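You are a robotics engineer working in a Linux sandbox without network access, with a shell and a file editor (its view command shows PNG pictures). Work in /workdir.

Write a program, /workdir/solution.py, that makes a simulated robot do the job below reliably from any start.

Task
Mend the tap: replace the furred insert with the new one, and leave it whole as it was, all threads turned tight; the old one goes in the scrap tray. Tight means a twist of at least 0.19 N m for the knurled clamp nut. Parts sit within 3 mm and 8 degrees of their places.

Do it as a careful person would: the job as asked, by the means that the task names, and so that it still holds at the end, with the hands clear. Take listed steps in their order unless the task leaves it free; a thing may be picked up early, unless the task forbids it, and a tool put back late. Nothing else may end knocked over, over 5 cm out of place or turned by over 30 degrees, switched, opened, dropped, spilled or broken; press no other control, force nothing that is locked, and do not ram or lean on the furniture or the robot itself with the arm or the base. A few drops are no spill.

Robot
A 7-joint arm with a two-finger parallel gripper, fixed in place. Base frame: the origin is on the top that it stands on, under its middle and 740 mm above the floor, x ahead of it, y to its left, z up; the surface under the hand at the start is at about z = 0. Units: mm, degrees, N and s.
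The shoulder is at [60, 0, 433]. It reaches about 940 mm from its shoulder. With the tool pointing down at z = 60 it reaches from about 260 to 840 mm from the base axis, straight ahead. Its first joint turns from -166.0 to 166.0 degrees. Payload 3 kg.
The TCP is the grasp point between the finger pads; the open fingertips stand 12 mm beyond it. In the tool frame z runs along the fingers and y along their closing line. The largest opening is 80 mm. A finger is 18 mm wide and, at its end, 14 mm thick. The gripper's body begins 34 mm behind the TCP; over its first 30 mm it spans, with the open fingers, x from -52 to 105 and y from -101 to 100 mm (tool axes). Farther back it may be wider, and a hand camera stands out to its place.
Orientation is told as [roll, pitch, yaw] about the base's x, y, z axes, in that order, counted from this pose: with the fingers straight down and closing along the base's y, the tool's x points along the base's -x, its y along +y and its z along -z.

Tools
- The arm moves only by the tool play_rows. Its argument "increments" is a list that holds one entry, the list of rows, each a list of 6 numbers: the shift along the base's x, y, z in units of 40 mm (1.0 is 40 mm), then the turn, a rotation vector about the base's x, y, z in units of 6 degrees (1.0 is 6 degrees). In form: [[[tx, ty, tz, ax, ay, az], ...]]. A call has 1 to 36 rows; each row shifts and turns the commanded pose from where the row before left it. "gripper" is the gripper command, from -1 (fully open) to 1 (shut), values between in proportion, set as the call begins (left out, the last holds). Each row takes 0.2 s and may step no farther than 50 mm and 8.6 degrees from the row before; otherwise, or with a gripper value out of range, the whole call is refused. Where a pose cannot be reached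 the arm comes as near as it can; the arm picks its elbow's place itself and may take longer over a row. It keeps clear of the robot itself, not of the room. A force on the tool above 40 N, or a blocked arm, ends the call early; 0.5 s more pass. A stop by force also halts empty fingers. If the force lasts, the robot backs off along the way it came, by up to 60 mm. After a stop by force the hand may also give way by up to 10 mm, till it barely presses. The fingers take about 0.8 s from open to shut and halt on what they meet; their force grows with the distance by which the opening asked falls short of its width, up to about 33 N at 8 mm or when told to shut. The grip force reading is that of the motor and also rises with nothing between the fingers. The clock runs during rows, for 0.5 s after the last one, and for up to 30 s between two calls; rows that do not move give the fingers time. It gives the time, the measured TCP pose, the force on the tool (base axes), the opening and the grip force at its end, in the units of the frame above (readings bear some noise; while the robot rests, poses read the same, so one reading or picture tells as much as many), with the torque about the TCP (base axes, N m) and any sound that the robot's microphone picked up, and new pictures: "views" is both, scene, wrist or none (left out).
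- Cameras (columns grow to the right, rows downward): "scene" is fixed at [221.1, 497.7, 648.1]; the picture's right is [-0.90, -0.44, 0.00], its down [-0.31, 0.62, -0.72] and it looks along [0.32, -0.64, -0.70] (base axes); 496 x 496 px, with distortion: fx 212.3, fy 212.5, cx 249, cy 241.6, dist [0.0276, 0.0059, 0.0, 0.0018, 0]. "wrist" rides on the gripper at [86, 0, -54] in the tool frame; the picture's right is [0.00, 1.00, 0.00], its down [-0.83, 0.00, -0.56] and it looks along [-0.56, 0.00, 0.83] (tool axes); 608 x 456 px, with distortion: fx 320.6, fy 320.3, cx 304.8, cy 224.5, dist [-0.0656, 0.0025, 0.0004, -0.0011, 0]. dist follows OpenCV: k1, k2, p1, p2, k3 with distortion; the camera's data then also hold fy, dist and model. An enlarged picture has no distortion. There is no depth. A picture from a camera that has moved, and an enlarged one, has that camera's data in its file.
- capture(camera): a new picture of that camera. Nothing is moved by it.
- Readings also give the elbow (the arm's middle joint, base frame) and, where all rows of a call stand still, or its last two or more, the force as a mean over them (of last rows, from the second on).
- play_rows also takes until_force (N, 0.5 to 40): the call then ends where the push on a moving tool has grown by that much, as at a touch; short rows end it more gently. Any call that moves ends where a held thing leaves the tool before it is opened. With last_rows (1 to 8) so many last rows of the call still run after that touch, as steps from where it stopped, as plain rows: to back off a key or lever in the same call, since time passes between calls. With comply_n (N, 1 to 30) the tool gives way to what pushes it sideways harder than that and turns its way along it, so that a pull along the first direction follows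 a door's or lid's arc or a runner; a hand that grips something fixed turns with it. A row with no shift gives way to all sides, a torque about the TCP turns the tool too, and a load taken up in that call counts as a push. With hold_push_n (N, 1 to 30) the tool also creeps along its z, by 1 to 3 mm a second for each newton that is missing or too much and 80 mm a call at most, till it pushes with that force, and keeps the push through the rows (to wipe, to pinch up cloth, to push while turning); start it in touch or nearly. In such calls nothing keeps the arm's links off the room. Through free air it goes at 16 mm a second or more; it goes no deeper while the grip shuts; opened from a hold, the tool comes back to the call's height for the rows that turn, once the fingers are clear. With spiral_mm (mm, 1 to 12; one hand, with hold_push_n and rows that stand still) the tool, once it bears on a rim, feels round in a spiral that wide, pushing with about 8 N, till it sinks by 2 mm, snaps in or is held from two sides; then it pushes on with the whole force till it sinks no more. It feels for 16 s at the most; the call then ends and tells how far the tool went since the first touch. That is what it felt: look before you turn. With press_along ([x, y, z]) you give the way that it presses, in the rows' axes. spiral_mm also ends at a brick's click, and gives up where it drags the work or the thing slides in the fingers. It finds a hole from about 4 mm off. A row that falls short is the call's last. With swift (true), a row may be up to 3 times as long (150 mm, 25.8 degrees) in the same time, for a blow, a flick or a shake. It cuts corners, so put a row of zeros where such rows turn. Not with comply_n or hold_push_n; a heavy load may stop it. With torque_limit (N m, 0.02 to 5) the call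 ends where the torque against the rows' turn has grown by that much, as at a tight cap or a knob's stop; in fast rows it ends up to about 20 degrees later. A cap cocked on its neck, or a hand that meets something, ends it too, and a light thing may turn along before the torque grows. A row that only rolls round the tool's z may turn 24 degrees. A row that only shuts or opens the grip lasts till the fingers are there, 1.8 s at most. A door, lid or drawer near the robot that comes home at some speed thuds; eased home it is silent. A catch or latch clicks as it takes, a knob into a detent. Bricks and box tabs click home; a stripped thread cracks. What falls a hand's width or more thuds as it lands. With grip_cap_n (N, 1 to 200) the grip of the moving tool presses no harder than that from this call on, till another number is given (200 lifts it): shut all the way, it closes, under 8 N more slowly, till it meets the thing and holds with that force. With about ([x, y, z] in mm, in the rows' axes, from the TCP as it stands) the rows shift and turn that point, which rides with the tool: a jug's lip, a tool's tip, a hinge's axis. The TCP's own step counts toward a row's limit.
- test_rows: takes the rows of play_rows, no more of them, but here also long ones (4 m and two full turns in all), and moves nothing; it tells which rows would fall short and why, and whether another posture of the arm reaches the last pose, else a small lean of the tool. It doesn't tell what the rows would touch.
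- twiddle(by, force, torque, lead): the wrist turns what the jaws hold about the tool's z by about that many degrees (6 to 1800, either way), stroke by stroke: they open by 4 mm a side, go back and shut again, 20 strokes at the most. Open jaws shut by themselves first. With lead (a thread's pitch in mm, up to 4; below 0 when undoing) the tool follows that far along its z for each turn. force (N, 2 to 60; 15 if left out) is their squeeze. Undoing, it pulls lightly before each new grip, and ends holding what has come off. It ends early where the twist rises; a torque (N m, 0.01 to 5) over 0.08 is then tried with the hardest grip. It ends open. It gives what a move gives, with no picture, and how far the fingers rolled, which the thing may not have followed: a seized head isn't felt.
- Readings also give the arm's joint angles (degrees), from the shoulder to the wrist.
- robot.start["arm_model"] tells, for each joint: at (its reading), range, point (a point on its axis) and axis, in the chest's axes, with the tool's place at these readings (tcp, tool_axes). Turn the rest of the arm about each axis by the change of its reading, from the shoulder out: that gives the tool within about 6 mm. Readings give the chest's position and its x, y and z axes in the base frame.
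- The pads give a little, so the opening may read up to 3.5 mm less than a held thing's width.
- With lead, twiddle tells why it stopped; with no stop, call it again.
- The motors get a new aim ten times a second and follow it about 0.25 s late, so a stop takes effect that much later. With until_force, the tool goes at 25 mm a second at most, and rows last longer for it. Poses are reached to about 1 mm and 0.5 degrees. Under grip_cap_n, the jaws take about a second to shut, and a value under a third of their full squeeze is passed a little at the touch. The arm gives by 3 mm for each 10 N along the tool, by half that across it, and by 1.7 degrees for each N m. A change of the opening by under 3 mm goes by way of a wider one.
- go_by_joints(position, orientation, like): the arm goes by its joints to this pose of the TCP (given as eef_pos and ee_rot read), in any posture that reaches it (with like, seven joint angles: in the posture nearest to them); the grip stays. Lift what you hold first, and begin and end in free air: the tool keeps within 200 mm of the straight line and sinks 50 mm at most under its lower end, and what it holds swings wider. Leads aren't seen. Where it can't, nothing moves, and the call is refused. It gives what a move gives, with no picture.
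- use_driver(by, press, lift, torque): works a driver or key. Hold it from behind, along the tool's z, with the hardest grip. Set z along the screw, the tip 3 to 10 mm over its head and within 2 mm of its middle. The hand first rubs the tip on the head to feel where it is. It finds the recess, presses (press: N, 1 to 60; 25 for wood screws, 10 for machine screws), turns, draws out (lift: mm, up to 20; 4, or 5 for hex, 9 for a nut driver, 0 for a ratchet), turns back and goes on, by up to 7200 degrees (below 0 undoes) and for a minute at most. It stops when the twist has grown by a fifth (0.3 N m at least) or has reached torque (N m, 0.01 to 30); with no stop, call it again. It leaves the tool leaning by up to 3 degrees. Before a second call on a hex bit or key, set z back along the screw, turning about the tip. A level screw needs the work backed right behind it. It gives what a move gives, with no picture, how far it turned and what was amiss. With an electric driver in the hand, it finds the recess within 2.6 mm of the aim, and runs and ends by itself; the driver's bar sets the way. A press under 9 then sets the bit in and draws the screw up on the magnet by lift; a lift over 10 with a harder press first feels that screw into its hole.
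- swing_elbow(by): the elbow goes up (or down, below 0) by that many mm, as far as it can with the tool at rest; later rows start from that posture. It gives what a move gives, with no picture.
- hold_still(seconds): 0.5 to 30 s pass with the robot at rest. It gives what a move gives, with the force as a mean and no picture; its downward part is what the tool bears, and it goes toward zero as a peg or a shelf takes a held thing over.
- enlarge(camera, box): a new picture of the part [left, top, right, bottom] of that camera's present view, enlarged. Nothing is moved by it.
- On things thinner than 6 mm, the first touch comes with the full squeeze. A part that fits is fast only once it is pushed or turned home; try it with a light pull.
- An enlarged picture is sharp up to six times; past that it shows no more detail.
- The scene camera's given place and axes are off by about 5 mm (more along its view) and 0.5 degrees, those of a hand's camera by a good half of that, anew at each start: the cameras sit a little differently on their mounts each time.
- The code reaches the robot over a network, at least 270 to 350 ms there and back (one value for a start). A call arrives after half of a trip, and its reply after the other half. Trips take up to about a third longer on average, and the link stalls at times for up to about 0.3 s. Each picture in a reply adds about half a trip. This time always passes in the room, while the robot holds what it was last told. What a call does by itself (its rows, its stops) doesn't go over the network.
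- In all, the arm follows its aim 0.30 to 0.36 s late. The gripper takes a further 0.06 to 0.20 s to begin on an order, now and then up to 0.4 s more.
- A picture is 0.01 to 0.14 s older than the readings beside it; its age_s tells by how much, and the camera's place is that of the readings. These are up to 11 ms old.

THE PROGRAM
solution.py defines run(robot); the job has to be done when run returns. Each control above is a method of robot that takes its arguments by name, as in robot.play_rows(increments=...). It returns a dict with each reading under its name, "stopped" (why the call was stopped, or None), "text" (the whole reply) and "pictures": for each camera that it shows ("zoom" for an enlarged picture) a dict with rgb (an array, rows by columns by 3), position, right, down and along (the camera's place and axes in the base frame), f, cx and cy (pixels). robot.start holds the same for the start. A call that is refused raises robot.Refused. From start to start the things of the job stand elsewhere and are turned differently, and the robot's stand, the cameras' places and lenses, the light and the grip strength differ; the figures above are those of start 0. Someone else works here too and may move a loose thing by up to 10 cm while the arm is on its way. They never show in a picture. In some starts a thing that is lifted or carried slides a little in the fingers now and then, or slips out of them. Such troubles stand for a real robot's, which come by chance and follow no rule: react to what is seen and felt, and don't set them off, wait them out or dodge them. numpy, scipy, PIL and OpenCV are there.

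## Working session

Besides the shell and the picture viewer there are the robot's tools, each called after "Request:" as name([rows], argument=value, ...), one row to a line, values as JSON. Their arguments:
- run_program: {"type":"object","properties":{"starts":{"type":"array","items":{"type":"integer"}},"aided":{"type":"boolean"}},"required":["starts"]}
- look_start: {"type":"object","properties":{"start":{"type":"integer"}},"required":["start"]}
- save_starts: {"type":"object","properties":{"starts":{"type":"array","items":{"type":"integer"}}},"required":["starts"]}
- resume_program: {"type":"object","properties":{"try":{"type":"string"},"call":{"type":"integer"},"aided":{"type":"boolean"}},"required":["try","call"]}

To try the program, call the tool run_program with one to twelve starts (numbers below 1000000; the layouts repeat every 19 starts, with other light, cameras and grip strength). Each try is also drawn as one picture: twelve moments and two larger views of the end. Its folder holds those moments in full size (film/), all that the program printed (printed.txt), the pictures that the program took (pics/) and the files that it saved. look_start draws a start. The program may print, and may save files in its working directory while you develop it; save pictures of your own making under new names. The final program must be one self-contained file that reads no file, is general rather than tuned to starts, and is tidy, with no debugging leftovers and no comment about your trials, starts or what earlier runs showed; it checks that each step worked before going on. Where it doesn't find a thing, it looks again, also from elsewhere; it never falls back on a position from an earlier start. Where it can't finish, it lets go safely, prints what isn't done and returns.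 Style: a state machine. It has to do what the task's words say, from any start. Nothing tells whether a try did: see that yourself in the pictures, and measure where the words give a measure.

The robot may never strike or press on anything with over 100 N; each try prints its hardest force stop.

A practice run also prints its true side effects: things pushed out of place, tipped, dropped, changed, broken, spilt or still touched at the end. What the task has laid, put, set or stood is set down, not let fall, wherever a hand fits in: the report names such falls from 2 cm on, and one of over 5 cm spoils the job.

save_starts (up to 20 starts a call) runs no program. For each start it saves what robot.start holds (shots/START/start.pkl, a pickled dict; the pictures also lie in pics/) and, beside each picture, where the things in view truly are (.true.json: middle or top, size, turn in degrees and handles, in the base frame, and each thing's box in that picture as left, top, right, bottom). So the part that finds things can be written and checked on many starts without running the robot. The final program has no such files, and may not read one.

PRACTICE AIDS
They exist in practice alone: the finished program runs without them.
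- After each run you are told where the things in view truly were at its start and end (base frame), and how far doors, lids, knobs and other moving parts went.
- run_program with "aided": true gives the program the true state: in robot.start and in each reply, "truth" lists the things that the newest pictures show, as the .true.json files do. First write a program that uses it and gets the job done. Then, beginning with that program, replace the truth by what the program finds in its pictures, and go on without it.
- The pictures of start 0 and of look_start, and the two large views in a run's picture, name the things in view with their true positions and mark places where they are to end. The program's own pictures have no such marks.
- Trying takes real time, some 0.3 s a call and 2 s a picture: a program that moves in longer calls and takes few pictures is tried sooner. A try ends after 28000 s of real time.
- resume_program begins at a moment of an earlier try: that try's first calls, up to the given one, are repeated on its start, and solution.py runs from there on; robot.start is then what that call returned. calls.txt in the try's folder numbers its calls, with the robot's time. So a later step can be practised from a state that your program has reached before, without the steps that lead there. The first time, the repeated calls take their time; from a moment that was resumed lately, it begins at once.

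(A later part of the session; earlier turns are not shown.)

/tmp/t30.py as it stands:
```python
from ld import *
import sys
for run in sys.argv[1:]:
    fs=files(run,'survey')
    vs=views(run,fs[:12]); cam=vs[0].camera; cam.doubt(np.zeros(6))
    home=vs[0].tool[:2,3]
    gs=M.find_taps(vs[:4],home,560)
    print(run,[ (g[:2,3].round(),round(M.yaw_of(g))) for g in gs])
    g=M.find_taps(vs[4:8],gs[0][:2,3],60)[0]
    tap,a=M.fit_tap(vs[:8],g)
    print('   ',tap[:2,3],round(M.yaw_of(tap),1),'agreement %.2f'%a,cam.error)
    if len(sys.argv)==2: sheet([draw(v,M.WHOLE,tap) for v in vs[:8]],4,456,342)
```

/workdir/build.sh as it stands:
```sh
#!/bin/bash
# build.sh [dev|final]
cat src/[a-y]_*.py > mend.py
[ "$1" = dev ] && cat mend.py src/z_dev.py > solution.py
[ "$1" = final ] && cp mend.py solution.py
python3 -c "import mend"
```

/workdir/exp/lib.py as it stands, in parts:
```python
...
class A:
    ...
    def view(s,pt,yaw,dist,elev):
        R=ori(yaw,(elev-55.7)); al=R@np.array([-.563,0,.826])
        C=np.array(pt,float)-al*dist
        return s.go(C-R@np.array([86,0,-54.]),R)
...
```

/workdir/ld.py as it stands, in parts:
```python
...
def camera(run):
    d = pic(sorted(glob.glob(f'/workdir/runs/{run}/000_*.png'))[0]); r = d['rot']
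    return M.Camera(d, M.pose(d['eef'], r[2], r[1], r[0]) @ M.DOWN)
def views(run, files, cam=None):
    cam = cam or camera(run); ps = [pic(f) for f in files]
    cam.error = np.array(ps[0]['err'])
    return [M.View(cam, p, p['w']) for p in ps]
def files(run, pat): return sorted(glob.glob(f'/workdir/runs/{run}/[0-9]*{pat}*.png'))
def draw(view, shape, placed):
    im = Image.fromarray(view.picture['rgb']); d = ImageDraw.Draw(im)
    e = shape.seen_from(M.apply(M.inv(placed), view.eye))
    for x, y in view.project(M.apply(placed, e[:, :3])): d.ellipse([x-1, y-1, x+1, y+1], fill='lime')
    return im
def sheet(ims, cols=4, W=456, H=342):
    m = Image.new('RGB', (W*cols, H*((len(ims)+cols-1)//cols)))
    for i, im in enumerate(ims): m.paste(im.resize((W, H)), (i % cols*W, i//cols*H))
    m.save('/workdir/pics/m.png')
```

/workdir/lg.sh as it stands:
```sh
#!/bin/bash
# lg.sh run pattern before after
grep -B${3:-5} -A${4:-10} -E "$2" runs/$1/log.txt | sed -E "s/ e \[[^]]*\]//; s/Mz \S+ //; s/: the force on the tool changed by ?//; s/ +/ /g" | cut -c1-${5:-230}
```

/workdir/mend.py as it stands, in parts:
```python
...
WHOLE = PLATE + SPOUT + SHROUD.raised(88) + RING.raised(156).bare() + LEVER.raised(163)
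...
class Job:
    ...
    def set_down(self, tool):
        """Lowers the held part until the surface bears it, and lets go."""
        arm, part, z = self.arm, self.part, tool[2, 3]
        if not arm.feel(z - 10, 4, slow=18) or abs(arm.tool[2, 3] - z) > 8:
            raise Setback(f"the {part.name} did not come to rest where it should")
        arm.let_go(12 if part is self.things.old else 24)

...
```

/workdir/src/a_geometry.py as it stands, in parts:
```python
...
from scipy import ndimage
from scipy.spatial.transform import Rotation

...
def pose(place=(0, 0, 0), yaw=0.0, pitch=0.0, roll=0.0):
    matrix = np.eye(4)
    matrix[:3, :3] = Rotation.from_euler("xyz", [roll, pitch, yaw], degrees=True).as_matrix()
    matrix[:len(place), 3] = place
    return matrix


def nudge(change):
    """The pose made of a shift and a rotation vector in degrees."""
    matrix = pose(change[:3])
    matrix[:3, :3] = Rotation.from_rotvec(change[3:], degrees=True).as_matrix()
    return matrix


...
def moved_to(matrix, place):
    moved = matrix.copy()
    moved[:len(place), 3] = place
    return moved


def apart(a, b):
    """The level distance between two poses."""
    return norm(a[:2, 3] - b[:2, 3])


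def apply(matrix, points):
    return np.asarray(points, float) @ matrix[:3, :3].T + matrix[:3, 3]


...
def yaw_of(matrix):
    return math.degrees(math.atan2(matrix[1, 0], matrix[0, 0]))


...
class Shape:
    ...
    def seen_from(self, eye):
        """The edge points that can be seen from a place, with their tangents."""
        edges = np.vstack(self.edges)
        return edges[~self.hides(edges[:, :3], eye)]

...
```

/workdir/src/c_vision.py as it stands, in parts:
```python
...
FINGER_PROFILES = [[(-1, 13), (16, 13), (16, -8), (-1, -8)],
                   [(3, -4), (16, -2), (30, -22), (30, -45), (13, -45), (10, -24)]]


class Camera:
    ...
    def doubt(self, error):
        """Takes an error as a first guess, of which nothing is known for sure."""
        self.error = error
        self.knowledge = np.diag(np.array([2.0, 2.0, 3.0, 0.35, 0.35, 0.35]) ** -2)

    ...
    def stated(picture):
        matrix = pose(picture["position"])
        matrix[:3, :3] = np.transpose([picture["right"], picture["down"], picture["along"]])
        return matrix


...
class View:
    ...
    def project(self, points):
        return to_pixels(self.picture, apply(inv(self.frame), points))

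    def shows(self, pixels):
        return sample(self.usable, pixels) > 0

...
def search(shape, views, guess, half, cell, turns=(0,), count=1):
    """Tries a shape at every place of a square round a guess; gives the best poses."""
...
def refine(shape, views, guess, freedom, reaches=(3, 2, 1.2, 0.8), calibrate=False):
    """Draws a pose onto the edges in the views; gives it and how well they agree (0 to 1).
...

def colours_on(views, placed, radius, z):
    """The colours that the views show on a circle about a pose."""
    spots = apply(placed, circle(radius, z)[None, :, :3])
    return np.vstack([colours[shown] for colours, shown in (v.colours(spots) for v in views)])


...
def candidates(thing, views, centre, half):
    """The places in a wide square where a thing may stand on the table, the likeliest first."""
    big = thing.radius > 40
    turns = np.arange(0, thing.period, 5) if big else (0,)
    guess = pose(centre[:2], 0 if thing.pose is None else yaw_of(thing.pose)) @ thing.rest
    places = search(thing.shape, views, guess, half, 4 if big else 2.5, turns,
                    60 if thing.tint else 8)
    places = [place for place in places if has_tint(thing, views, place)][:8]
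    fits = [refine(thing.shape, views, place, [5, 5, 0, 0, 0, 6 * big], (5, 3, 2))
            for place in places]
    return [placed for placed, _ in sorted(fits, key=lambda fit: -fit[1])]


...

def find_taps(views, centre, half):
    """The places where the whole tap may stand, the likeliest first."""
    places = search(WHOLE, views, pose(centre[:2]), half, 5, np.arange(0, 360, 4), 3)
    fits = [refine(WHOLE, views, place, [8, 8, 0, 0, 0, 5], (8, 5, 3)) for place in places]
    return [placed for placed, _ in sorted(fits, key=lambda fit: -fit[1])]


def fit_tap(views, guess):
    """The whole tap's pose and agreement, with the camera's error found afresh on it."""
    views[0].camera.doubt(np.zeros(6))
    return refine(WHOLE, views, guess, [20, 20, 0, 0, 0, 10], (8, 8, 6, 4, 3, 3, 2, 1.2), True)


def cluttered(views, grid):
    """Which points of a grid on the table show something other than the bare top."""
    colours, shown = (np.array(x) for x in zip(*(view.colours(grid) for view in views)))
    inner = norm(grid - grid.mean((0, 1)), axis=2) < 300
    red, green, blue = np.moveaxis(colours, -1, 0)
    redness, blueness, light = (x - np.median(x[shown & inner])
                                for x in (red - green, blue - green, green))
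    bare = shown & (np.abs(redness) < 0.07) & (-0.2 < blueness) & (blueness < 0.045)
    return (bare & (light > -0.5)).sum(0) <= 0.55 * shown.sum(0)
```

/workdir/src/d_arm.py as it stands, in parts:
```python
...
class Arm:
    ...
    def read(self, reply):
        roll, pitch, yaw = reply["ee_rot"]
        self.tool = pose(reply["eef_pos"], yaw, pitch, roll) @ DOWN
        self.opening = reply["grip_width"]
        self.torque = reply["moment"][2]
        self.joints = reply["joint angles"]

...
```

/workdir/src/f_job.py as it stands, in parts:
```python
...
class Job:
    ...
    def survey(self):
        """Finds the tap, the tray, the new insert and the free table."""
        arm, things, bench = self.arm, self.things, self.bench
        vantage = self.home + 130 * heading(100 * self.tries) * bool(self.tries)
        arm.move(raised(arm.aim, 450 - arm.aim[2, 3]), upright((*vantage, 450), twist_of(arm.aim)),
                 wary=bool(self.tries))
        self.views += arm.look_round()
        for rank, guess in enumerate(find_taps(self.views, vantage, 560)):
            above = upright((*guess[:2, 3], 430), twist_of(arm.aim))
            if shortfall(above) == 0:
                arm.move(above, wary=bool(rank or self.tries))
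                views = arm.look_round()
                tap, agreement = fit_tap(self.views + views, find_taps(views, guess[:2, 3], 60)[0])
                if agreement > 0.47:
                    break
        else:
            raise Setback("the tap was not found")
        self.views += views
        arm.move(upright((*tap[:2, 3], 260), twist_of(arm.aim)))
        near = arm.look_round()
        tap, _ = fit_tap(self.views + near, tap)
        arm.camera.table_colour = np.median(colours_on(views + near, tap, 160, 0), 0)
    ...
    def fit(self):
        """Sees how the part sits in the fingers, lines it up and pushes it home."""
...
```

View /workdir/pics/m.png

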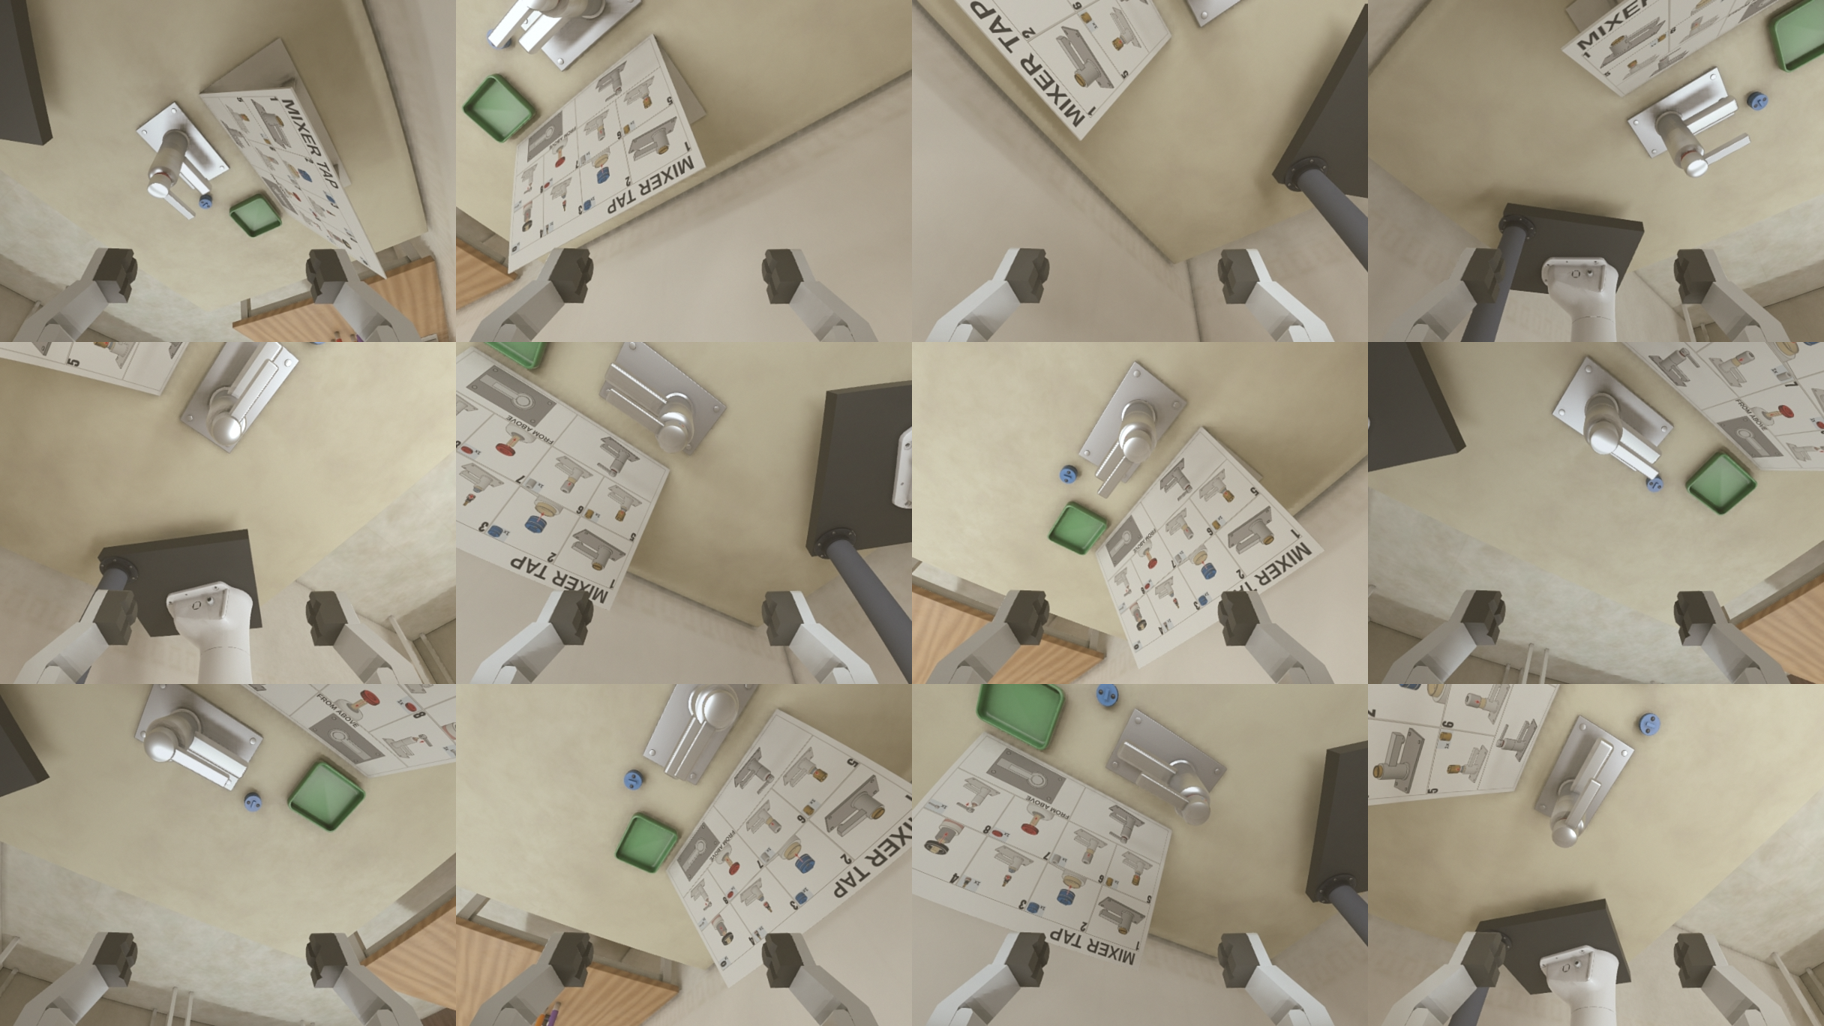

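```bash
cd /workdir; python3 - 033_start{69,70,71,72,73,74,75,76,77,78,79} < /tmp/t30.py; python3 - 033_start87 < /tmp/t30.py
```

```text
033_start69 [(array([ 420., -457.]), 137), (array([ 341., -386.]), -41), (array([ 373., -414.]), -45)]
    [ 419.24 -458.26] 135.3 agreement 0.62 [ 0.68 -1.78 -3.17  0.01 -0.18  0.05]
033_start70 [(array([178., 618.]), -92), (array([ 78., 309.]), 180), (array([ 15., 320.]), -8)]
    [178.45 619.91] -90.1 agreement 0.66 [ 1.76 -0.9  -1.89 -0.3   0.08 -0.1 ]
033_start71 [(array([479., 178.]), 0), (array([541., 178.]), -180), (array([790., 212.]), -179)]
    [479.76 178.36] 0.0 agreement 0.65 [-0.77 -3.34 -3.94 -0.47  0.06  0.01]
033_start72 [(array([572., -71.]), 179), (array([208.,  20.]), 91), (array([247.,   0.]), 90)]
    [569.26 -78.05] 179.5 agreement 0.62 [-0.91  2.2   3.78 -0.22 -0.5   0.19]
033_start73 [(array([  75., -623.]), 91), (array([-212., -520.]), 96), (array([-263., -380.]), -87)]
    [  71.64 -620.05] 89.9 agreement 0.61 [ 2.46 -1.31  5.96 -0.11 -0.08  0.31]
033_start74 [(array([ 456., -417.]), 135), (array([256., -64.]), 90), (array([267.,  89.]), -86)]
    [ 454.53 -422.99] 134.9 agreement 0.52 [ 1.84 -1.84 -2.62  0.09 -0.13  0.13]
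033_start75 [(array([565., -86.]), 179), (array([ 215., -259.]), 12), (array([ 293., -412.]), -169)]
    [569.15 -77.41] -180.0 agreement 0.63 [ 2.29  0.04 -2.95 -0.52  0.16 -0.02]
033_start76 [(array([421., 254.]), 46), (array([414., 547.]), -143), (array([492., 329.]), -132)]
    [425.69 252.92] 45.2 agreement 0.61 [-0.04  2.88 -0.69 -0.02  0.12 -0.38]
033_start77 [(array([ 384., -492.]), 136), (array([ 307., -421.]), -42), (array([ 335., -444.]), -45)]
    [ 383.53 -492.73] 135.1 agreement 0.62 [ 1.21 -0.84  1.24  0.08 -0.26  0.01]
033_start78 [(array([571., -79.]), 180), (array([237.,  58.]), 91), (array([261., 167.]), -73)]
    [569.96 -78.4 ] 179.9 agreement 0.58 [-1.6  -1.15  1.67 -0.21  0.06  0.01]
033_start79 [(array([357., 324.]), 43), (array([431., 394.]), -137), (array([554., 569.]), -131)]
    [355.06 324.83] 45.0 agreement 0.67 [-0.26  0.68 -1.25 -0.25  0.06 -0.18]
033_start87 [(array([140., 454.]), 47), (array([206., 533.]), -133), (array([ -7., 814.]), -140)]
    [153.19 458.6 ] 43.6 agreement 0.35 [-3.41  0.21 -3.4  -0.32 -0.03  0.92]
```

View /workdir/pics/m.png

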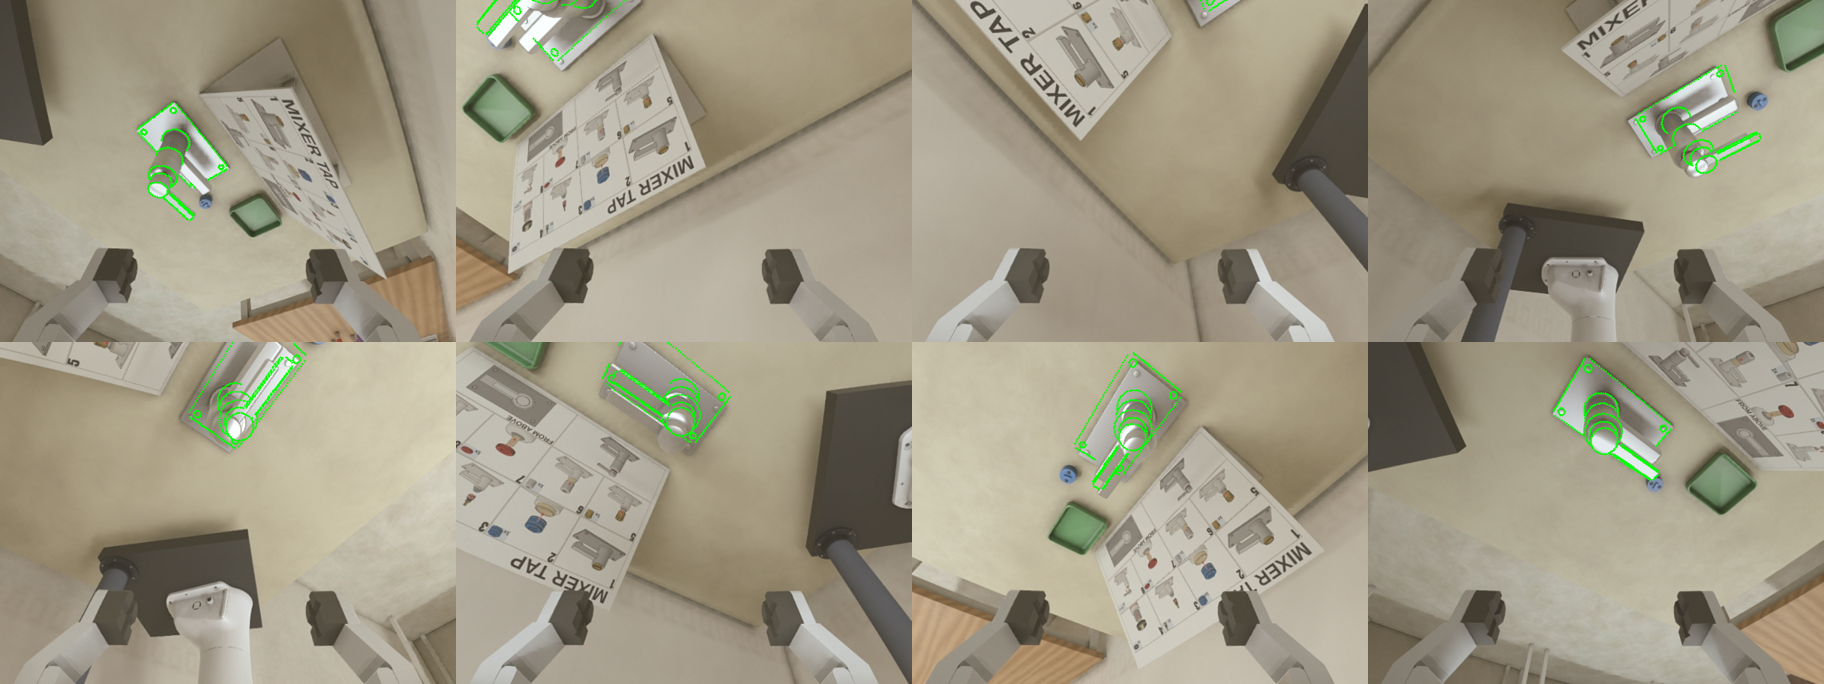

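```bash
cd /workdir; python3 - <<'E'
from ld import *
run='033_start87'
fs=files(run,'survey')
vs=views(run,fs[:12]); cam=vs[0].camera
for reaches in [(8,8,6,4,3,3,2,1.2),(16,12,8,6,4,3,2,1.2),(20,16,12,8,8,6,4,3,2,1.2),(24,24,16,12,8,6,4,3,2,1.2)]:
  for g in [M.pose((143,465),45),M.pose((153,458),43.6),M.pose((140,454),47)]:
    cam.doubt(np.zeros(6))
    tap,a=M.refine(M.WHOLE,vs[:8],g,[20,20,0,0,0,10],reaches,True)
    print(reaches[0],tap[:2,3],round(M.yaw_of(tap),1),'agreement %.2f'%a,cam.error)
cam.doubt(np.zeros(6))
for v in vs[:8]:
    g=M.pose((140,454),47)
    p=M.search(M.WHOLE,[v],g,30,3,np.arange(-8,9,2))[0]
    p,a=M.refine(M.WHOLE,[v],p,[5,5,5,0,0,3],(4,3,2))
    print(p[:3,3],round(M.yaw_of(p),1),round(a,2))
E
```

```text
8 [142.7  465.44] 45.4 agreement 0.64 [ 2.56 -5.17 -6.68  0.22  0.32 -0.32]
8 [153.2  458.53] 43.6 agreement 0.34 [-3.54  0.13 -3.42 -0.33 -0.02  0.94]
8 [142.47 454.77] 45.0 agreement 0.31 [ 6.16  4.07 -1.55  0.44 -0.33 -0.12]
16 [142.92 465.26] 45.1 agreement 0.66 [ 2.2  -6.94 -7.69 -0.    0.35 -0.28]
16 [153.15 458.75] 43.6 agreement 0.35 [-3.02  0.05 -3.44 -0.33 -0.05  0.9 ]
16 [142.12 455.13] 45.2 agreement 0.32 [ 7.06  4.72 -0.28  0.57 -0.39 -0.18]
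20 [142.92 465.26] 45.1 agreement 0.66 [ 2.2  -6.94 -7.69 -0.    0.35 -0.28]
20 [153.17 458.71] 43.6 agreement 0.35 [-3.14  0.13 -3.42 -0.32 -0.04  0.9 ]
20 [142.12 455.12] 45.2 agreement 0.32 [ 7.07  4.71 -0.29  0.57 -0.39 -0.17]
24 [142.92 465.26] 45.1 agreement 0.66 [ 2.2  -6.94 -7.69 -0.    0.35 -0.28]
24 [153.15 458.76] 43.6 agreement 0.35 [-3.01  0.01 -3.44 -0.33 -0.05  0.89]
24 [144.66 458.8 ] 45.0 agreement 0.30 [  7.03   1.97 -10.32   0.62  -0.63   0.16]
[153.42 461.68  -3.49] 45.4 0.66
[146.43 475.32  -6.95] 44.6 0.59
[124.43 466.92  -0.19] 44.6 0.67
[141.07 452.42  -3.94] 44.6 0.66
[137.42 456.32  -1.78] 44.3 0.64
[134.12 471.11  -1.03] 44.5 0.61
[148.53 474.14  -0.67] 44.8 0.73
[152.15 459.53  -2.59] 44.5 0.6
```

```bash
cd /workdir; cat > /tmp/t31.py <<'E'
from ld import *
import time
rng=np.random.default_rng(1)
def sightings(vs,guess):
    out=[]
    for v in vs:
        p=M.search(M.WHOLE,[v],guess,40,4,np.arange(-6,7,3))[0]
        out.append((v,*M.refine(M.WHOLE,[v],p,[5,5,5,0,0,3],(4,3,2))))
    return out
from scipy.optimize import least_squares
def viaLS(vs,guess):
    cam=vs[0].camera; cam.doubt(np.zeros(6))
    seen=[(v,p) for v,p,a in sightings(vs,guess) if a>0.45]
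    corners=[(-73,-59,0),(134,59,0),(0,0,180)]
    def misses(x):
        placed=guess@M.pose(x[:2],x[2])
        return np.concatenate([(M.apply(v.stated@M.nudge(x[3:])@M.inv(v.stated)@p,corners)-M.apply(placed,corners)).ravel() for v,p in seen]+[x[3:]/[3,3,4.5,.3,.3,.3]])
    x=least_squares(misses,np.zeros(9),loss='cauchy',f_scale=4).x
    cam.doubt(x[3:])
    return M.refine(M.WHOLE,vs,guess@M.pose(x[:2],x[2]),[20,20,0,0,0,10],(6,4,3,3,2,1.2),True)
def viaMean(vs,guess):
    cam=vs[0].camera; cam.doubt(np.zeros(6))
    g=M.moved_to(guess,np.mean([p[:2,3] for v,p,a in sightings(vs[-4:],guess)],0))
    return M.refine(M.WHOLE,vs,g,[20,20,0,0,0,10],(12,8,8,6,4,3,3,2,1.2),True)
for n in [69,70,71,72,73,74,75,76,77,78,79,87]:
    run='033_start%d'%n
    vs=views(run,files(run,'survey')[:8]); cam=vs[0].camera; cam.doubt(np.zeros(6))
    home=vs[0].tool[:2,3]
    truth,_=M.fit_tap(vs,M.pose((143,465),45) if n==87 else M.find_taps(vs[4:],vs[4].tool[:2,3],60)[0]); e0=cam.error.copy()
    st=[v.stated.copy() for v in vs]
    line=''
    for k in range(3):
        want=rng.normal(size=6)*[3,3,4.5,.3,.3,.3]*2
        for v,s in zip(vs,st): v.stated=s@M.nudge(e0)@M.inv(M.nudge(want))
        cam.doubt(np.zeros(6))
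        g0=M.find_taps(vs[:4],home,560)[0]
        g=M.find_taps(vs[4:],truth[:2,3]+5,60)[0]
        line+=' | far %3.0f near %3.0f'%(M.apart(g0,truth),M.apart(g,truth))
        for f in (M.fit_tap,viaMean,viaLS):
            p,a=f(vs,g); line+=' %4.1f/%.2f'%(M.apart(p,truth),a)
    print(n,line,flush=True)
E
time python3 - < /tmp/t31.py
```

```text
69  | far   4 near   7 10.6/0.28  5.4/0.22  0.0/0.63 | far   4 near   2  0.2/0.62  0.2/0.62  0.1/0.62 | far   2 near   6  0.1/0.62  0.1/0.63  0.3/0.61
70  | far   2 near   2  0.1/0.64  0.1/0.64  0.1/0.64 | far  15 near  18 15.3/0.31  7.9/0.15  0.1/0.65 | far  28 near  25 25.4/0.22  2.8/0.15  0.2/0.66
71  | far  10 near   5  5.1/0.25  2.8/0.23  0.1/0.66 | far   2 near   4  3.6/0.38  0.0/0.66  0.0/0.66 | far  10 near  12 11.8/0.25  0.1/0.65  0.0/0.66
72  | far   5 near   1  0.0/0.63  0.0/0.63  0.1/0.62 | far  17 near   1  0.1/0.61  0.1/0.62  0.1/0.49 | far  15 near   1  1.2/0.42  0.1/0.61  0.1/0.49
73  | far   5 near   7  7.5/0.29  0.1/0.62  0.1/0.61 | far 331 near   7  1.0/0.43  0.9/0.45  0.2/0.51 | far  17 near   7  0.1/0.61  0.1/0.61  0.2/0.62
74  | far  17 near   3  0.2/0.48  0.2/0.48  0.2/0.47 | far 541 near   3  1.5/0.34  0.1/0.43  0.1/0.50 | far 545 near   7 11.5/0.24  0.3/0.49  0.2/0.47
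75  | far   8 near  64 64.1/0.13 66.5/0.17 64.1/0.13 | far   8 near   1  0.0/0.63  0.0/0.63  0.1/0.63 | far 300 near  24 23.2/0.19  6.9/0.12  0.3/0.64
76  | far  20 near   1  0.1/0.61  0.0/0.62  0.0/0.61 | far  12 near   3  0.0/0.62  0.0/0.62  0.0/0.61 | far 428 near   1  0.7/0.26  1.9/0.30  0.1/0.61
77  | far   4 near   1  0.1/0.62  0.1/0.62  0.0/0.62 | far   3 near   5  0.1/0.60  0.1/0.62  0.1/0.62 | far   9 near   1  0.1/0.63  0.1/0.63  0.1/0.61
78  | far   5 near   1  0.1/0.53  0.1/0.57  0.1/0.53 | far   9 near   2  0.1/0.57  0.0/0.58  0.0/0.58 | far  18 near   7  9.2/0.20  0.1/0.57  0.2/0.52
79  | far  18 near   7  6.6/0.20  1.9/0.27  0.1/0.50 | far  13 near   2  0.1/0.66  0.1/0.66  0.0/0.67 | far  10 near   9  8.6/0.31  1.3/0.30  0.3/0.66
87  | far  21 near  10  9.7/0.25  5.8/0.28  0.2/0.54 | far  15 near  78 74.6/0.19 70.8/0.18 41.2/0.12 | far   2 near   1  0.3/0.66  0.3/0.66  0.3/0.66
real	4m19.726s
user	4m16.810s
sys	0m0.652s
```

```bash
cd /workdir; python3 - <<'E'
def sub(f,a,b,n=1):
    s=open(f).read(); assert s.count(a)>=1,(f,a); open(f,'w').write(s.replace(a,b,n))
V,A,B,J,G='src/c_vision.py','src/d_arm.py','src/e_bench.py','src/f_job.py','src/a_geometry.py'
s=open(V).read()
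i=s.index('def find_taps('); j=s.index('def cluttered(')
s=s[:i]+'''def find_taps(views, centre, half):
    """The poses that the whole tap may have, each with its agreement, the likeliest first."""
    places = search(WHOLE, views, pose(centre[:2]), half, 5, np.arange(0, 360, 4), 3)
    return ranked(refine(WHOLE, views, place, [8, 8, 3, 0, 0, 5], (8, 5, 3)) for place in places)


def fit_tap(views, guess):
    """The whole tap's pose and agreement; corrects the camera's error on it."""
    views[0].camera.doubt(views[0].camera.error)
    return refine(WHOLE, views, guess, [20, 20, 0, 0, 0, 10], (6, 4, 3, 3, 2, 1.2), True)


def reconcile(views, centre):
    """Finds the tap in each view alone, and the pose and camera error that fit them all."""
    views[0].camera.doubt(np.zeros(6))
    sights = ranked((view, *find_taps([view], centre, 90)[0]) for view in views)
    corners = [(-73, -59, 0), (134, 59, 0), (0, 0, 180)]

    def misses(x):
        gaps = [apply(view.stated @ nudge(x[3:]) @ inv(view.stated) @ seen, corners)
                - apply(pose(x[:2], x[2]), corners) for view, seen, _ in sights[:6]]
        return np.r_[np.ravel(gaps), x[3:] / MOUNT_PLAY]

    best = sights[0][1]
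    x = least_squares(misses, np.r_[best[:2, 3], yaw_of(best), np.zeros(6)], loss="cauchy",
                      f_scale=4).x
    views[0].camera.doubt(x[3:])
    return pose(x[:2], x[2])


'''+s[j:]
open(V,'w').write(s)
sub(V,'''def colours_on(''','''def ranked(fits):
    """Fits in the order of their agreement, the best first."""
    return sorted(fits, key=lambda fit: -fit[-1])


def colours_on(''')
sub(V,"return [placed for placed, _ in sorted(fits, key=lambda fit: -fit[1])]","return [placed for placed, _ in ranked(fits)]")
sub(V,"np.diag(np.array([2.0, 2.0, 3.0, 0.35, 0.35, 0.35]) ** -2)","np.diag(MOUNT_PLAY ** -2)")
sub(V,'''(10, -24)]]
''','''(10, -24)]]
MOUNT_PLAY = np.array([2.8, 2.8, 4.5, 0.3, 0.3, 0.3])   # how far the camera may sit off
''')
sub(G,"from scipy.spatial","from scipy.optimize import least_squares\nfrom scipy.spatial")
sub(J,"for rank, guess in enumerate(find_taps","for rank, (guess, _) in enumerate(find_taps")
sub(J,'''                tap, agreement = fit_tap(self.views + views, find_taps(views, guess[:2, 3], 60)[0])
                if agreement > 0.47:''','''                guess = reconcile(self.views[-4:] + views, guess[:2, 3])
                tap, agreement = fit_tap(self.views + views, guess)
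                if agreement > 0.44:''')
E
./build.sh; cat > /tmp/t31.py <<'E'
from ld import *
import time,sys
rng=np.random.default_rng(1)
for n in map(int,sys.argv[1:]):
    run='033_start%d'%n
    vs=views(run,files(run,'survey')[:8]); cam=vs[0].camera; cam.doubt(np.zeros(6))
    home=vs[0].tool[:2,3]; t=time.time()
    truth,a=M.fit_tap(vs,M.reconcile(vs,vs[4].tool[:2,3])); e0=cam.error.copy()
    st=[v.stated.copy() for v in vs]
    line='%s %.2f %.1fs'%(truth[:2,3],a,time.time()-t)
    for k in range(3):
        want=rng.normal(size=6)*[3,3,4.5,.3,.3,.3]*2
        for v,s in zip(vs,st): v.stated=s@M.nudge(e0)@M.inv(M.nudge(want))
        p,a=M.fit_tap(vs,M.reconcile(vs,truth[:2,3]+rng.uniform(-50,50,2))); line+=' | %4.1f/%.2f'%(M.apart(p,truth),a)
    for v,s in zip(vs,st): v.stated=s
    cam.doubt(np.zeros(6))
    for g,_ in M.find_taps(vs[:4],home,560)[1:]:
        p,a=M.fit_tap(vs,M.reconcile(vs,g[:2,3])); line+=' | false %4.0f/%.2f'%(M.apart(p,truth),a)
    print(n,line,flush=True)
E
(python3 - 69 70 71 72 73 74 < /tmp/t31.py & python3 - 75 76 77 78 79 87 < /tmp/t31.py; wait)
```

```text
69 [ 419.25 -458.24] 0.63 5.7s |  0.1/0.62 |  0.0/0.63 |  0.0/0.62 | false    0/0.63 | false    0/0.63
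75 [569.15 -77.42] 0.62 5.9s |  0.1/0.62 |  0.0/0.62 |  0.0/0.62 | false  366/0.08 | false  420/0.11
70 [178.44 619.95] 0.66 5.8s |  0.0/0.65 |  0.2/0.64 |  0.0/0.65 | false  300/0.07 | false  295/0.12
76 [425.71 252.93] 0.61 6.3s |  0.0/0.62 |  0.0/0.61 |  0.0/0.62 | false  260/0.17 | false    0/0.61
71 [479.77 178.34] 0.66 5.5s |  0.0/0.66 |  0.0/0.66 |  0.0/0.66 | false    0/0.66 | false  356/0.09
77 [ 383.55 -492.7 ] 0.62 6.2s |  0.2/0.62 |  0.1/0.62 |  0.1/0.60 | false    0/0.62 | false    0/0.62
72 [569.26 -78.04] 0.63 6.2s |  0.1/0.61 |  0.1/0.47 |  0.1/0.60 | false  336/0.14 | false  339/0.15
78 [569.99 -78.39] 0.58 6.3s |  0.1/0.57 |  0.3/0.47 |  0.0/0.58 | false  321/0.10 | false  353/0.10
73 [  71.39 -620.1 ] 0.63 6.3s |  0.1/0.62 |  2.0/0.46 |  0.0/0.62 | false  244/0.10 | false  352/0.11
79 [355.05 324.82] 0.67 6.0s |  0.0/0.67 |  0.0/0.68 |  0.0/0.67 | false    0/0.67 | false  326/0.05
74 [ 454.49 -422.76] 0.15 5.6s | 44.1/0.07 |  2.6/0.12 |  7.9/0.07 | false  420/0.10 | false  574/0.03
87 [142.93 465.24] 0.66 6.4s |  0.1/0.65 |  0.0/0.66 |  0.0/0.66 | false    0/0.66 | false  357/0.09
```

```bash
cd /workdir; ./lg.sh 033_start76 'did not come|slipped' 9 6 200 | head -90; echo; ./lg.sh 033_start74 'did not close' 14 8 200
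```

```text
32 n4 {'gripper': -0.58} t 62.7 p [425.2, 253.5, 221.4] r [0.0, 0.0, 45.2] F [1.0, -0.1, -0.6] w 63.0 f 0.1 j 13 6 21 148 -5 26 -7 
33 n5 t 64.7 p [425.6, 253.8, 206.9] r [0.0, 0.0, 45.2] F [0.3, -1.0, -0.1] w 63.0 f 0.1 j 14 9 20 148 -8 24 -5 
34 n8 {'until_f': 10} t 67.2 p [426.0, 253.4, 179.5] r [0.0, 0.0, 45.2] F [0.0, -0.4, 0.6] w 63.0 f 0.0 j 15 14 17 147 -12 20 -2 
35 n1 {'gripper': 1.0} t 69.5 p [426.0, 253.4, 179.6] r [0.0, 0.0, 45.2] F [1.1, -1.1, 0.7] w 37.7 f 25.8 j 15 14 17 147 -12 20 -2 
== lift lever tries 0
36 n7 {'until_f': 15} t 71.9 p [424.7, 253.3, 206.3] r [0.0, 0.0, 45.2] F [-0.9, 0.5, -1.4] w 37.4 f 25.7 j 14 9 20 148 -8 24 -5 
== park lever tries 0
38 n20 t 77.9 p [278.9, 274.1, 87.1] r [0.2, 3.9, 120.0] F [0.3, -0.5, -0.3] w 37.4 f 25.1 j 36 26 4 152 -64 6 -16 
39 n24 {'until_f': 4} t 81.8 p [279.0, 275.2, 28.6] r [0.2, 4.0, 120.0] F [0.1, -0.2, -1.9] w 37.4 f 25.5 j 49 39 -9 142 -80 -2 3 STOP stopped in row 15: the force on the tool changed b 
!! Setback the lever did not come to rest where it should
== back_off lever tries 1
== lift lever tries 1
40 n6 {'until_f': 15} t 84.0 p [279.6, 274.8, 55.0] r [0.2, 4.0, 120.0] F [0.4, -1.0, -0.9] w 37.4 f 26.0 j 43 33 -3 147 -73 2 -6 
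41 n19 t 89.0 p [426.3, 252.6, 390.5] r [0.0, 0.1, 79.6] F [-0.8, 0.0, -0.9] w 37.4 f 25.3 j 7 -16 27 141 9 54 -52 
42 go_by_joints [7.2, -16.5, 26.7, 141.1, 9.0, 54.2, -52.0] -> [32.5, -15.0, 2.1, 141.6, 1.0, 53.2, -45.8] t 90.9 
== park lever tries 1
44 n23 t 97.4 p [522.5, 137.2, 87.6] r [0.0, 4.0, 0.3] F [0.5, -0.7, -1.1] w 37.4 f 25.5 j 18 33 -1 134 6 17 11 
45 n24 {'until_f': 4} t 101.4 p [522.1, 136.9, 27.8] r [0.1, 3.9, 0.3] F [0.4, -0.1, -0.1] w 37.4 f 25.6 j 17 43 0 130 6 12 11 STOP stopped in row 16: the force on the tool changed b 
!! Setback the lever did not come to rest where it should
== back_off lever tries 2
== lift lever tries 2
46 n6 {'until_f': 15} t 103.6 p [521.3, 137.5, 53.7] r [0.0, 4.0, 0.3] F [0.1, 1.1, -1.4] w 37.4 f 25.6 j 18 38 -0 132 6 14 11 
== park lever tries 2
48 n8 t 107.0 p [497.9, 114.1, 86.9] r [0.0, 3.7, 24.2] F [0.0, -0.1, 0.3] w 0.0 f 20.1 j 14 30 1 140 -4 13 -6 STOP stopped in row 8: the held thing left the tool; th 
!! Slipped the lever slipped from the fingers
== after_slip lever tries 3
49 n3 t 108.7 p [497.8, 114.1, 86.8] r [0.0, 3.6, 24.2] F [0.9, -1.1, 0.0] w 0.0 f 20.4 j 14 30 0 140 -4 13 -6 
50 n1 {'gripper': -0.58} t 110.5 p [497.8, 114.1, 86.8] r [0.0, 3.6, 24.2] F [0.1, -0.4, 0.2] w 63.7 f 0.1 j 14 30 0 140 -4 13 -6 
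51 n11 {'until_f': 15} t 113.7 p [496.9, 114.2, 136.4] r [0.0, 3.6, 24.2] F [0.4, -0.5, -0.4] w 63.7 f 0.0 j 13 22 1 143 -3 19 -7 
== search lever tries 3
52 n10 t 116.8 p [495.6, 113.7, 349.3] r [0.2, 0.0, 24.2] F [0.7, 0.5, 0.3] w 63.7 f 0.1 j 12 -10 3 143 1 47 -10 
--
 locate clamp nut guess (461.2 93.0 0.0 y-179.9 t0.0) -> (460.9 92.8 0.0 y-179.9 t0.0) [0.9, 0.09, 0.9] 
== grasp clamp nut tries 0
 grasp pose (460.9 92.8 56.5 y60.1 t0.0) twist 47 room 42
223 n4 {'gripper': -0.84} t 476.8 p [461.3, 93.1, 98.0] r [0.0, -0.2, 60.1] F [-0.5, 0.6, -0.2] w 73.9 f 0.1 j 21 26 -4 149 20 5 -62 
224 n5 t 478.9 p [460.9, 92.9, 83.6] r [0.0, -0.2, 60.1] F [1.0, -0.1, 0.1] w 73.9 f 0.2 j 19 29 -2 148 20 3 -63 
225 n8 {'until_f': 10} t 481.5 p [460.9, 92.9, 56.3] r [0.0, -0.2, 60.2] F [-0.5, -0.5, 0.1] w 73.9 f 0.0 j 17 34 0 146 20 -0 -63 
226 n1 {'gripper': 1.0} t 483.7 p [460.9, 92.9, 56.3] r [0.0, -0.2, 60.2] F [1.0, -1.0, -0.3] w 48.0 f 25.9 j 17 34 0 146 20 -0 -63 
== lift clamp nut tries 0
227 n7 {'until_f': 15} t 486.8 p [460.8, 92.9, 81.3] r [0.0, -0.2, 60.2] F [0.4, 0.2, 0.4] w 0.1 f 20.6 j 20 29 -2 148 23 3 -65 STOP stopped in row 7: the held thing left the tool; th 
!! Slipped the clamp nut slipped from the fingers
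== after_slip clamp nut tries 1
228 n3 t 488.3 p [460.8, 92.8, 81.3] r [0.0, -0.2, 60.2] F [0.5, -0.6, -0.1] w 0.1 f 20.2 j 20 29 -2 148 23 3 -65 
229 n1 {'gripper': -0.84} t 490.3 p [460.8, 92.9, 81.2] r [0.0, -0.2, 60.2] F [0.6, -0.7, 0.8] w 73.5 f 0.1 j 20 29 -2 148 23 3 -65 
230 n12 {'until_f': 15} t 493.8 p [460.4, 92.8, 132.6] r [0.0, -0.2, 60.2] F [0.1, 0.2, -0.3] w 73.5 f 0.1 j 26 19 -9 151 19 10 -62 
== search clamp nut tries 1
231 n10 t 497.0 p [461.0, 93.1, 350.6] r [0.0, -0.2, 60.2] F [-0.7, 0.3, -0.2] w 73.5 f 0.1 j 31 -18 -18 150 -7 47 -42 

151 pic 027_check_furredz
 locate furred insert guess (380.2 -192.8 4.0 y165.2 t0.0) -> (379.9 -193.2 4.0 y165.0 t0.0) [0.9, 0.26, 0.9] 
== look new insert tries 0
 grasp pose (526.3 -332.2 24.5 y-105.0 t0.0) twist -70 room 6
153 n22 {'gripper': -1.0} t 339.2 p [525.7, -333.0, 88.7] r [-0.3, 0.1, -105.1] F [-1.1, -1.3, 0.2] w 79.6 f 0.1 j -13 43 -20 116 33 26 47 
154 pic 028_look_newz
 locate new insert guess (526.3 -332.2 0.0 y0.0 t0.0) -> (526.1 -331.8 0.0 y58.1 t0.0) [0.99, 0.19, 0.63] 
== grasp new insert tries 0
 grasp pose (526.1 -331.8 24.5 y-106.9 t0.0) twist -71 room 9
156 n4 {'gripper': -0.49} t 342.4 p [525.8, -332.6, 66.8] r [-0.2, 0.1, -106.7] F [0.1, 0.1, 0.7] w 59.8 f 0.1 j -14 46 -19 115 34 25 48 
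157 n5 t 344.4 p [525.3, -331.9, 50.9] r [-0.2, 0.1, -106.8] F [-0.7, -0.7, -0.4] w 59.8 f 0.0 j -15 48 -18 114 35 24 47 
158 n8 {'until_f': 10} t 347.0 p [525.5, -332.6, 24.5] r [-0.3, 0.1, -106.7] F [-0.3, -0.6, -0.1] w 59.8 f 0.1 j -16 52 -16 111 36 22 46 
159 n1 {'gripper': 1.0} t 348.7 p [525.6, -332.5, 24.7] r [-0.2, 0.1, -106.7] F [0.4, 0.1, 0.7] w 0.0 f 31.7 j -16 52 -16 111 36 22 46 
160 n1 {'gripper': -0.49} t 350.6 p [525.6, -332.5, 24.6] r [-0.2, 0.1, -106.7] F [-0.1, -0.2, -0.7] w 60.1 f 0.0 j -16 52 -16 111 36 22 46 
!! Setback the fingers did not close on the new insert
== back_off new insert tries 1
161 n11 {'until_f': 15} t 353.9 p [526.1, -332.5, 73.9] r [-0.2, 0.1, -106.7] F [-0.3, 0.1, 1.1] w 60.1 f 0.1 j -13 45 -19 116 34 25 48 
== look new insert tries 1
 grasp pose (526.1 -331.8 24.5 y-106.9 t0.0) twist -71 room 9
163 n4 {'gripper': -1.0} t 356.2 p [525.8, -332.0, 89.4] r [-0.2, 0.1, -106.7] F [-0.1, -0.4, 1.2] w 79.9 f 0.1 j -12 43 -21 117 33 26 49 
164 pic 029_look_newz
 locate new insert guess (526.1 -331.8 0.0 y58.1 t0.0) -> None [0.0, 0.05, 0.0] 
== search new insert tries 1
```

```bash
cd /workdir; python3 - <<'E'
from ld import *
run='033_start74'
vs=views(run,files(run,'survey')[:8]); cam=vs[0].camera; cam.doubt(np.zeros(6))
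ims=[]
for v in vs:
    p,a=M.find_taps([v],vs[4].tool[:2,3],90)[0]
    e=M.WHOLE.seen_from(M.apply(M.inv(p),v.eye)); sh=v.shows(v.project(M.apply(p,e[:,:3]))[None])[0].mean()
    print(p[:3,3],round(M.yaw_of(p)),round(a,2),'shown %.2f'%sh); ims.append(draw(v,M.WHOLE,p))
sheet(ims)
E
```

```text
[ 453.18 -420.05    3.12] 133 0.35 shown 1.00
[ 438.71 -415.17    0.29] -135 0.77 shown 0.07
[ 366.59 -507.3     0.  ] 0 0.0 shown 0.00
[ 410.46 -371.06   -0.05] -45 0.25 shown 0.66
[ 452.93 -419.14   -0.42] 135 0.6 shown 1.00
[ 458.07 -421.2    -1.21] 136 0.58 shown 1.00
[ 455.71 -426.03    1.51] 136 0.47 shown 0.83
[ 451.3  -424.34    0.84] 135 0.64 shown 1.00
```

View /workdir/pics/m.png

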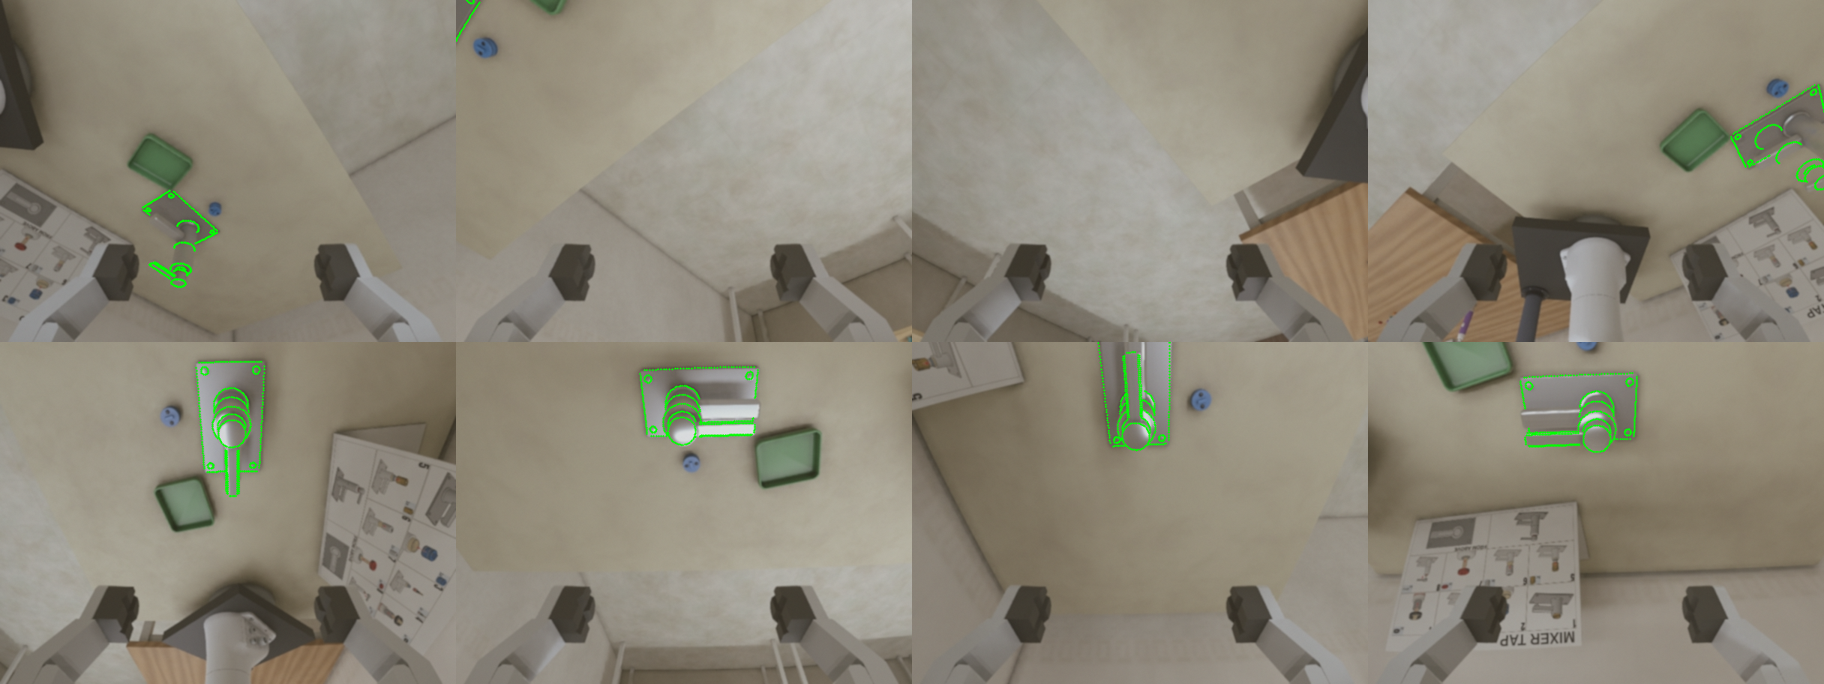

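```bash
cd /workdir; cat > sub.py <<'E'
def sub(f,a,b,n=1):
    s=open(f).read(); assert s.count(a)>=1,(f,a); open(f,'w').write(s.replace(a,b,n))
def cut(f,a,b,new):
    s=open(f).read(); i=s.index(a); j=s.index(b,i) if b else len(s); open(f,'w').write(s[:i]+new+s[j:])
V,A,B,J,G,T,D=['/workdir/src/'+x+'.py' for x in ('c_vision','d_arm','e_bench','f_job','a_geometry','b_things','z_dev')]
E
python3 - <<'E'
from sub import *
sub(J,'''                guess = reconcile(self.views[-4:] + views, guess[:2, 3])
                tap, agreement = fit_tap(self.views + views, guess)
''','''                tap, agreement = fit_tap(self.views + views, reconcile(views, guess[:2, 3]))
''')
sub(V,"in sights[:6]]","in sights]")
sub(J,"abs(arm.tool[2, 3] - z) > 8:","abs(arm.tool[2, 3] - z) > 15:")
E
./build.sh; sed -i 's/M.reconcile(vs,/M.reconcile(vs[4:],/g; s/for g,_ in M.find_taps(vs\[:4\],home,560)\[1:\]:/for g in []:/' /tmp/t31.py; (python3 - 69 70 71 72 73 74 < /tmp/t31.py & python3 - 75 76 77 78 79 87 < /tmp/t31.py; wait)
```

```text
69 [ 419.31 -458.18] 0.62 3.0s |  0.1/0.63 |  0.2/0.60 |  0.0/0.61
75 [569.19 -77.39] 0.62 3.5s |  0.2/0.63 |  0.1/0.62 |  0.0/0.62
70 [178.45 619.92] 0.66 3.6s |  0.0/0.66 |  0.2/0.64 |  0.0/0.65
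76 [425.69 252.92] 0.61 3.2s |  0.0/0.62 |  0.0/0.61 |  0.0/0.62
71 [479.76 178.34] 0.66 3.2s |  0.1/0.66 |  0.0/0.66 |  0.1/0.66
77 [ 383.6  -492.63] 0.61 3.2s |  0.2/0.61 |  0.0/0.61 |  0.1/0.59
72 [569.26 -78.03] 0.63 3.6s |  0.2/0.52 |  0.1/0.47 |  0.0/0.62
78 [569.95 -78.39] 0.58 3.6s |  0.0/0.54 |  0.2/0.58 |  0.0/0.58
73 [  71.37 -620.09] 0.62 3.4s |  0.2/0.62 |  2.8/0.40 |  0.2/0.62
79 [355.05 324.84] 0.67 3.2s |  0.0/0.67 |  0.2/0.66 |  0.0/0.67
74 [ 454.6  -422.87] 0.51 3.1s |  6.3/0.29 |  0.0/0.51 |  0.2/0.46
87 [142.93 465.23] 0.66 3.4s |  0.1/0.65 |  0.0/0.66 |  0.3/0.66
```

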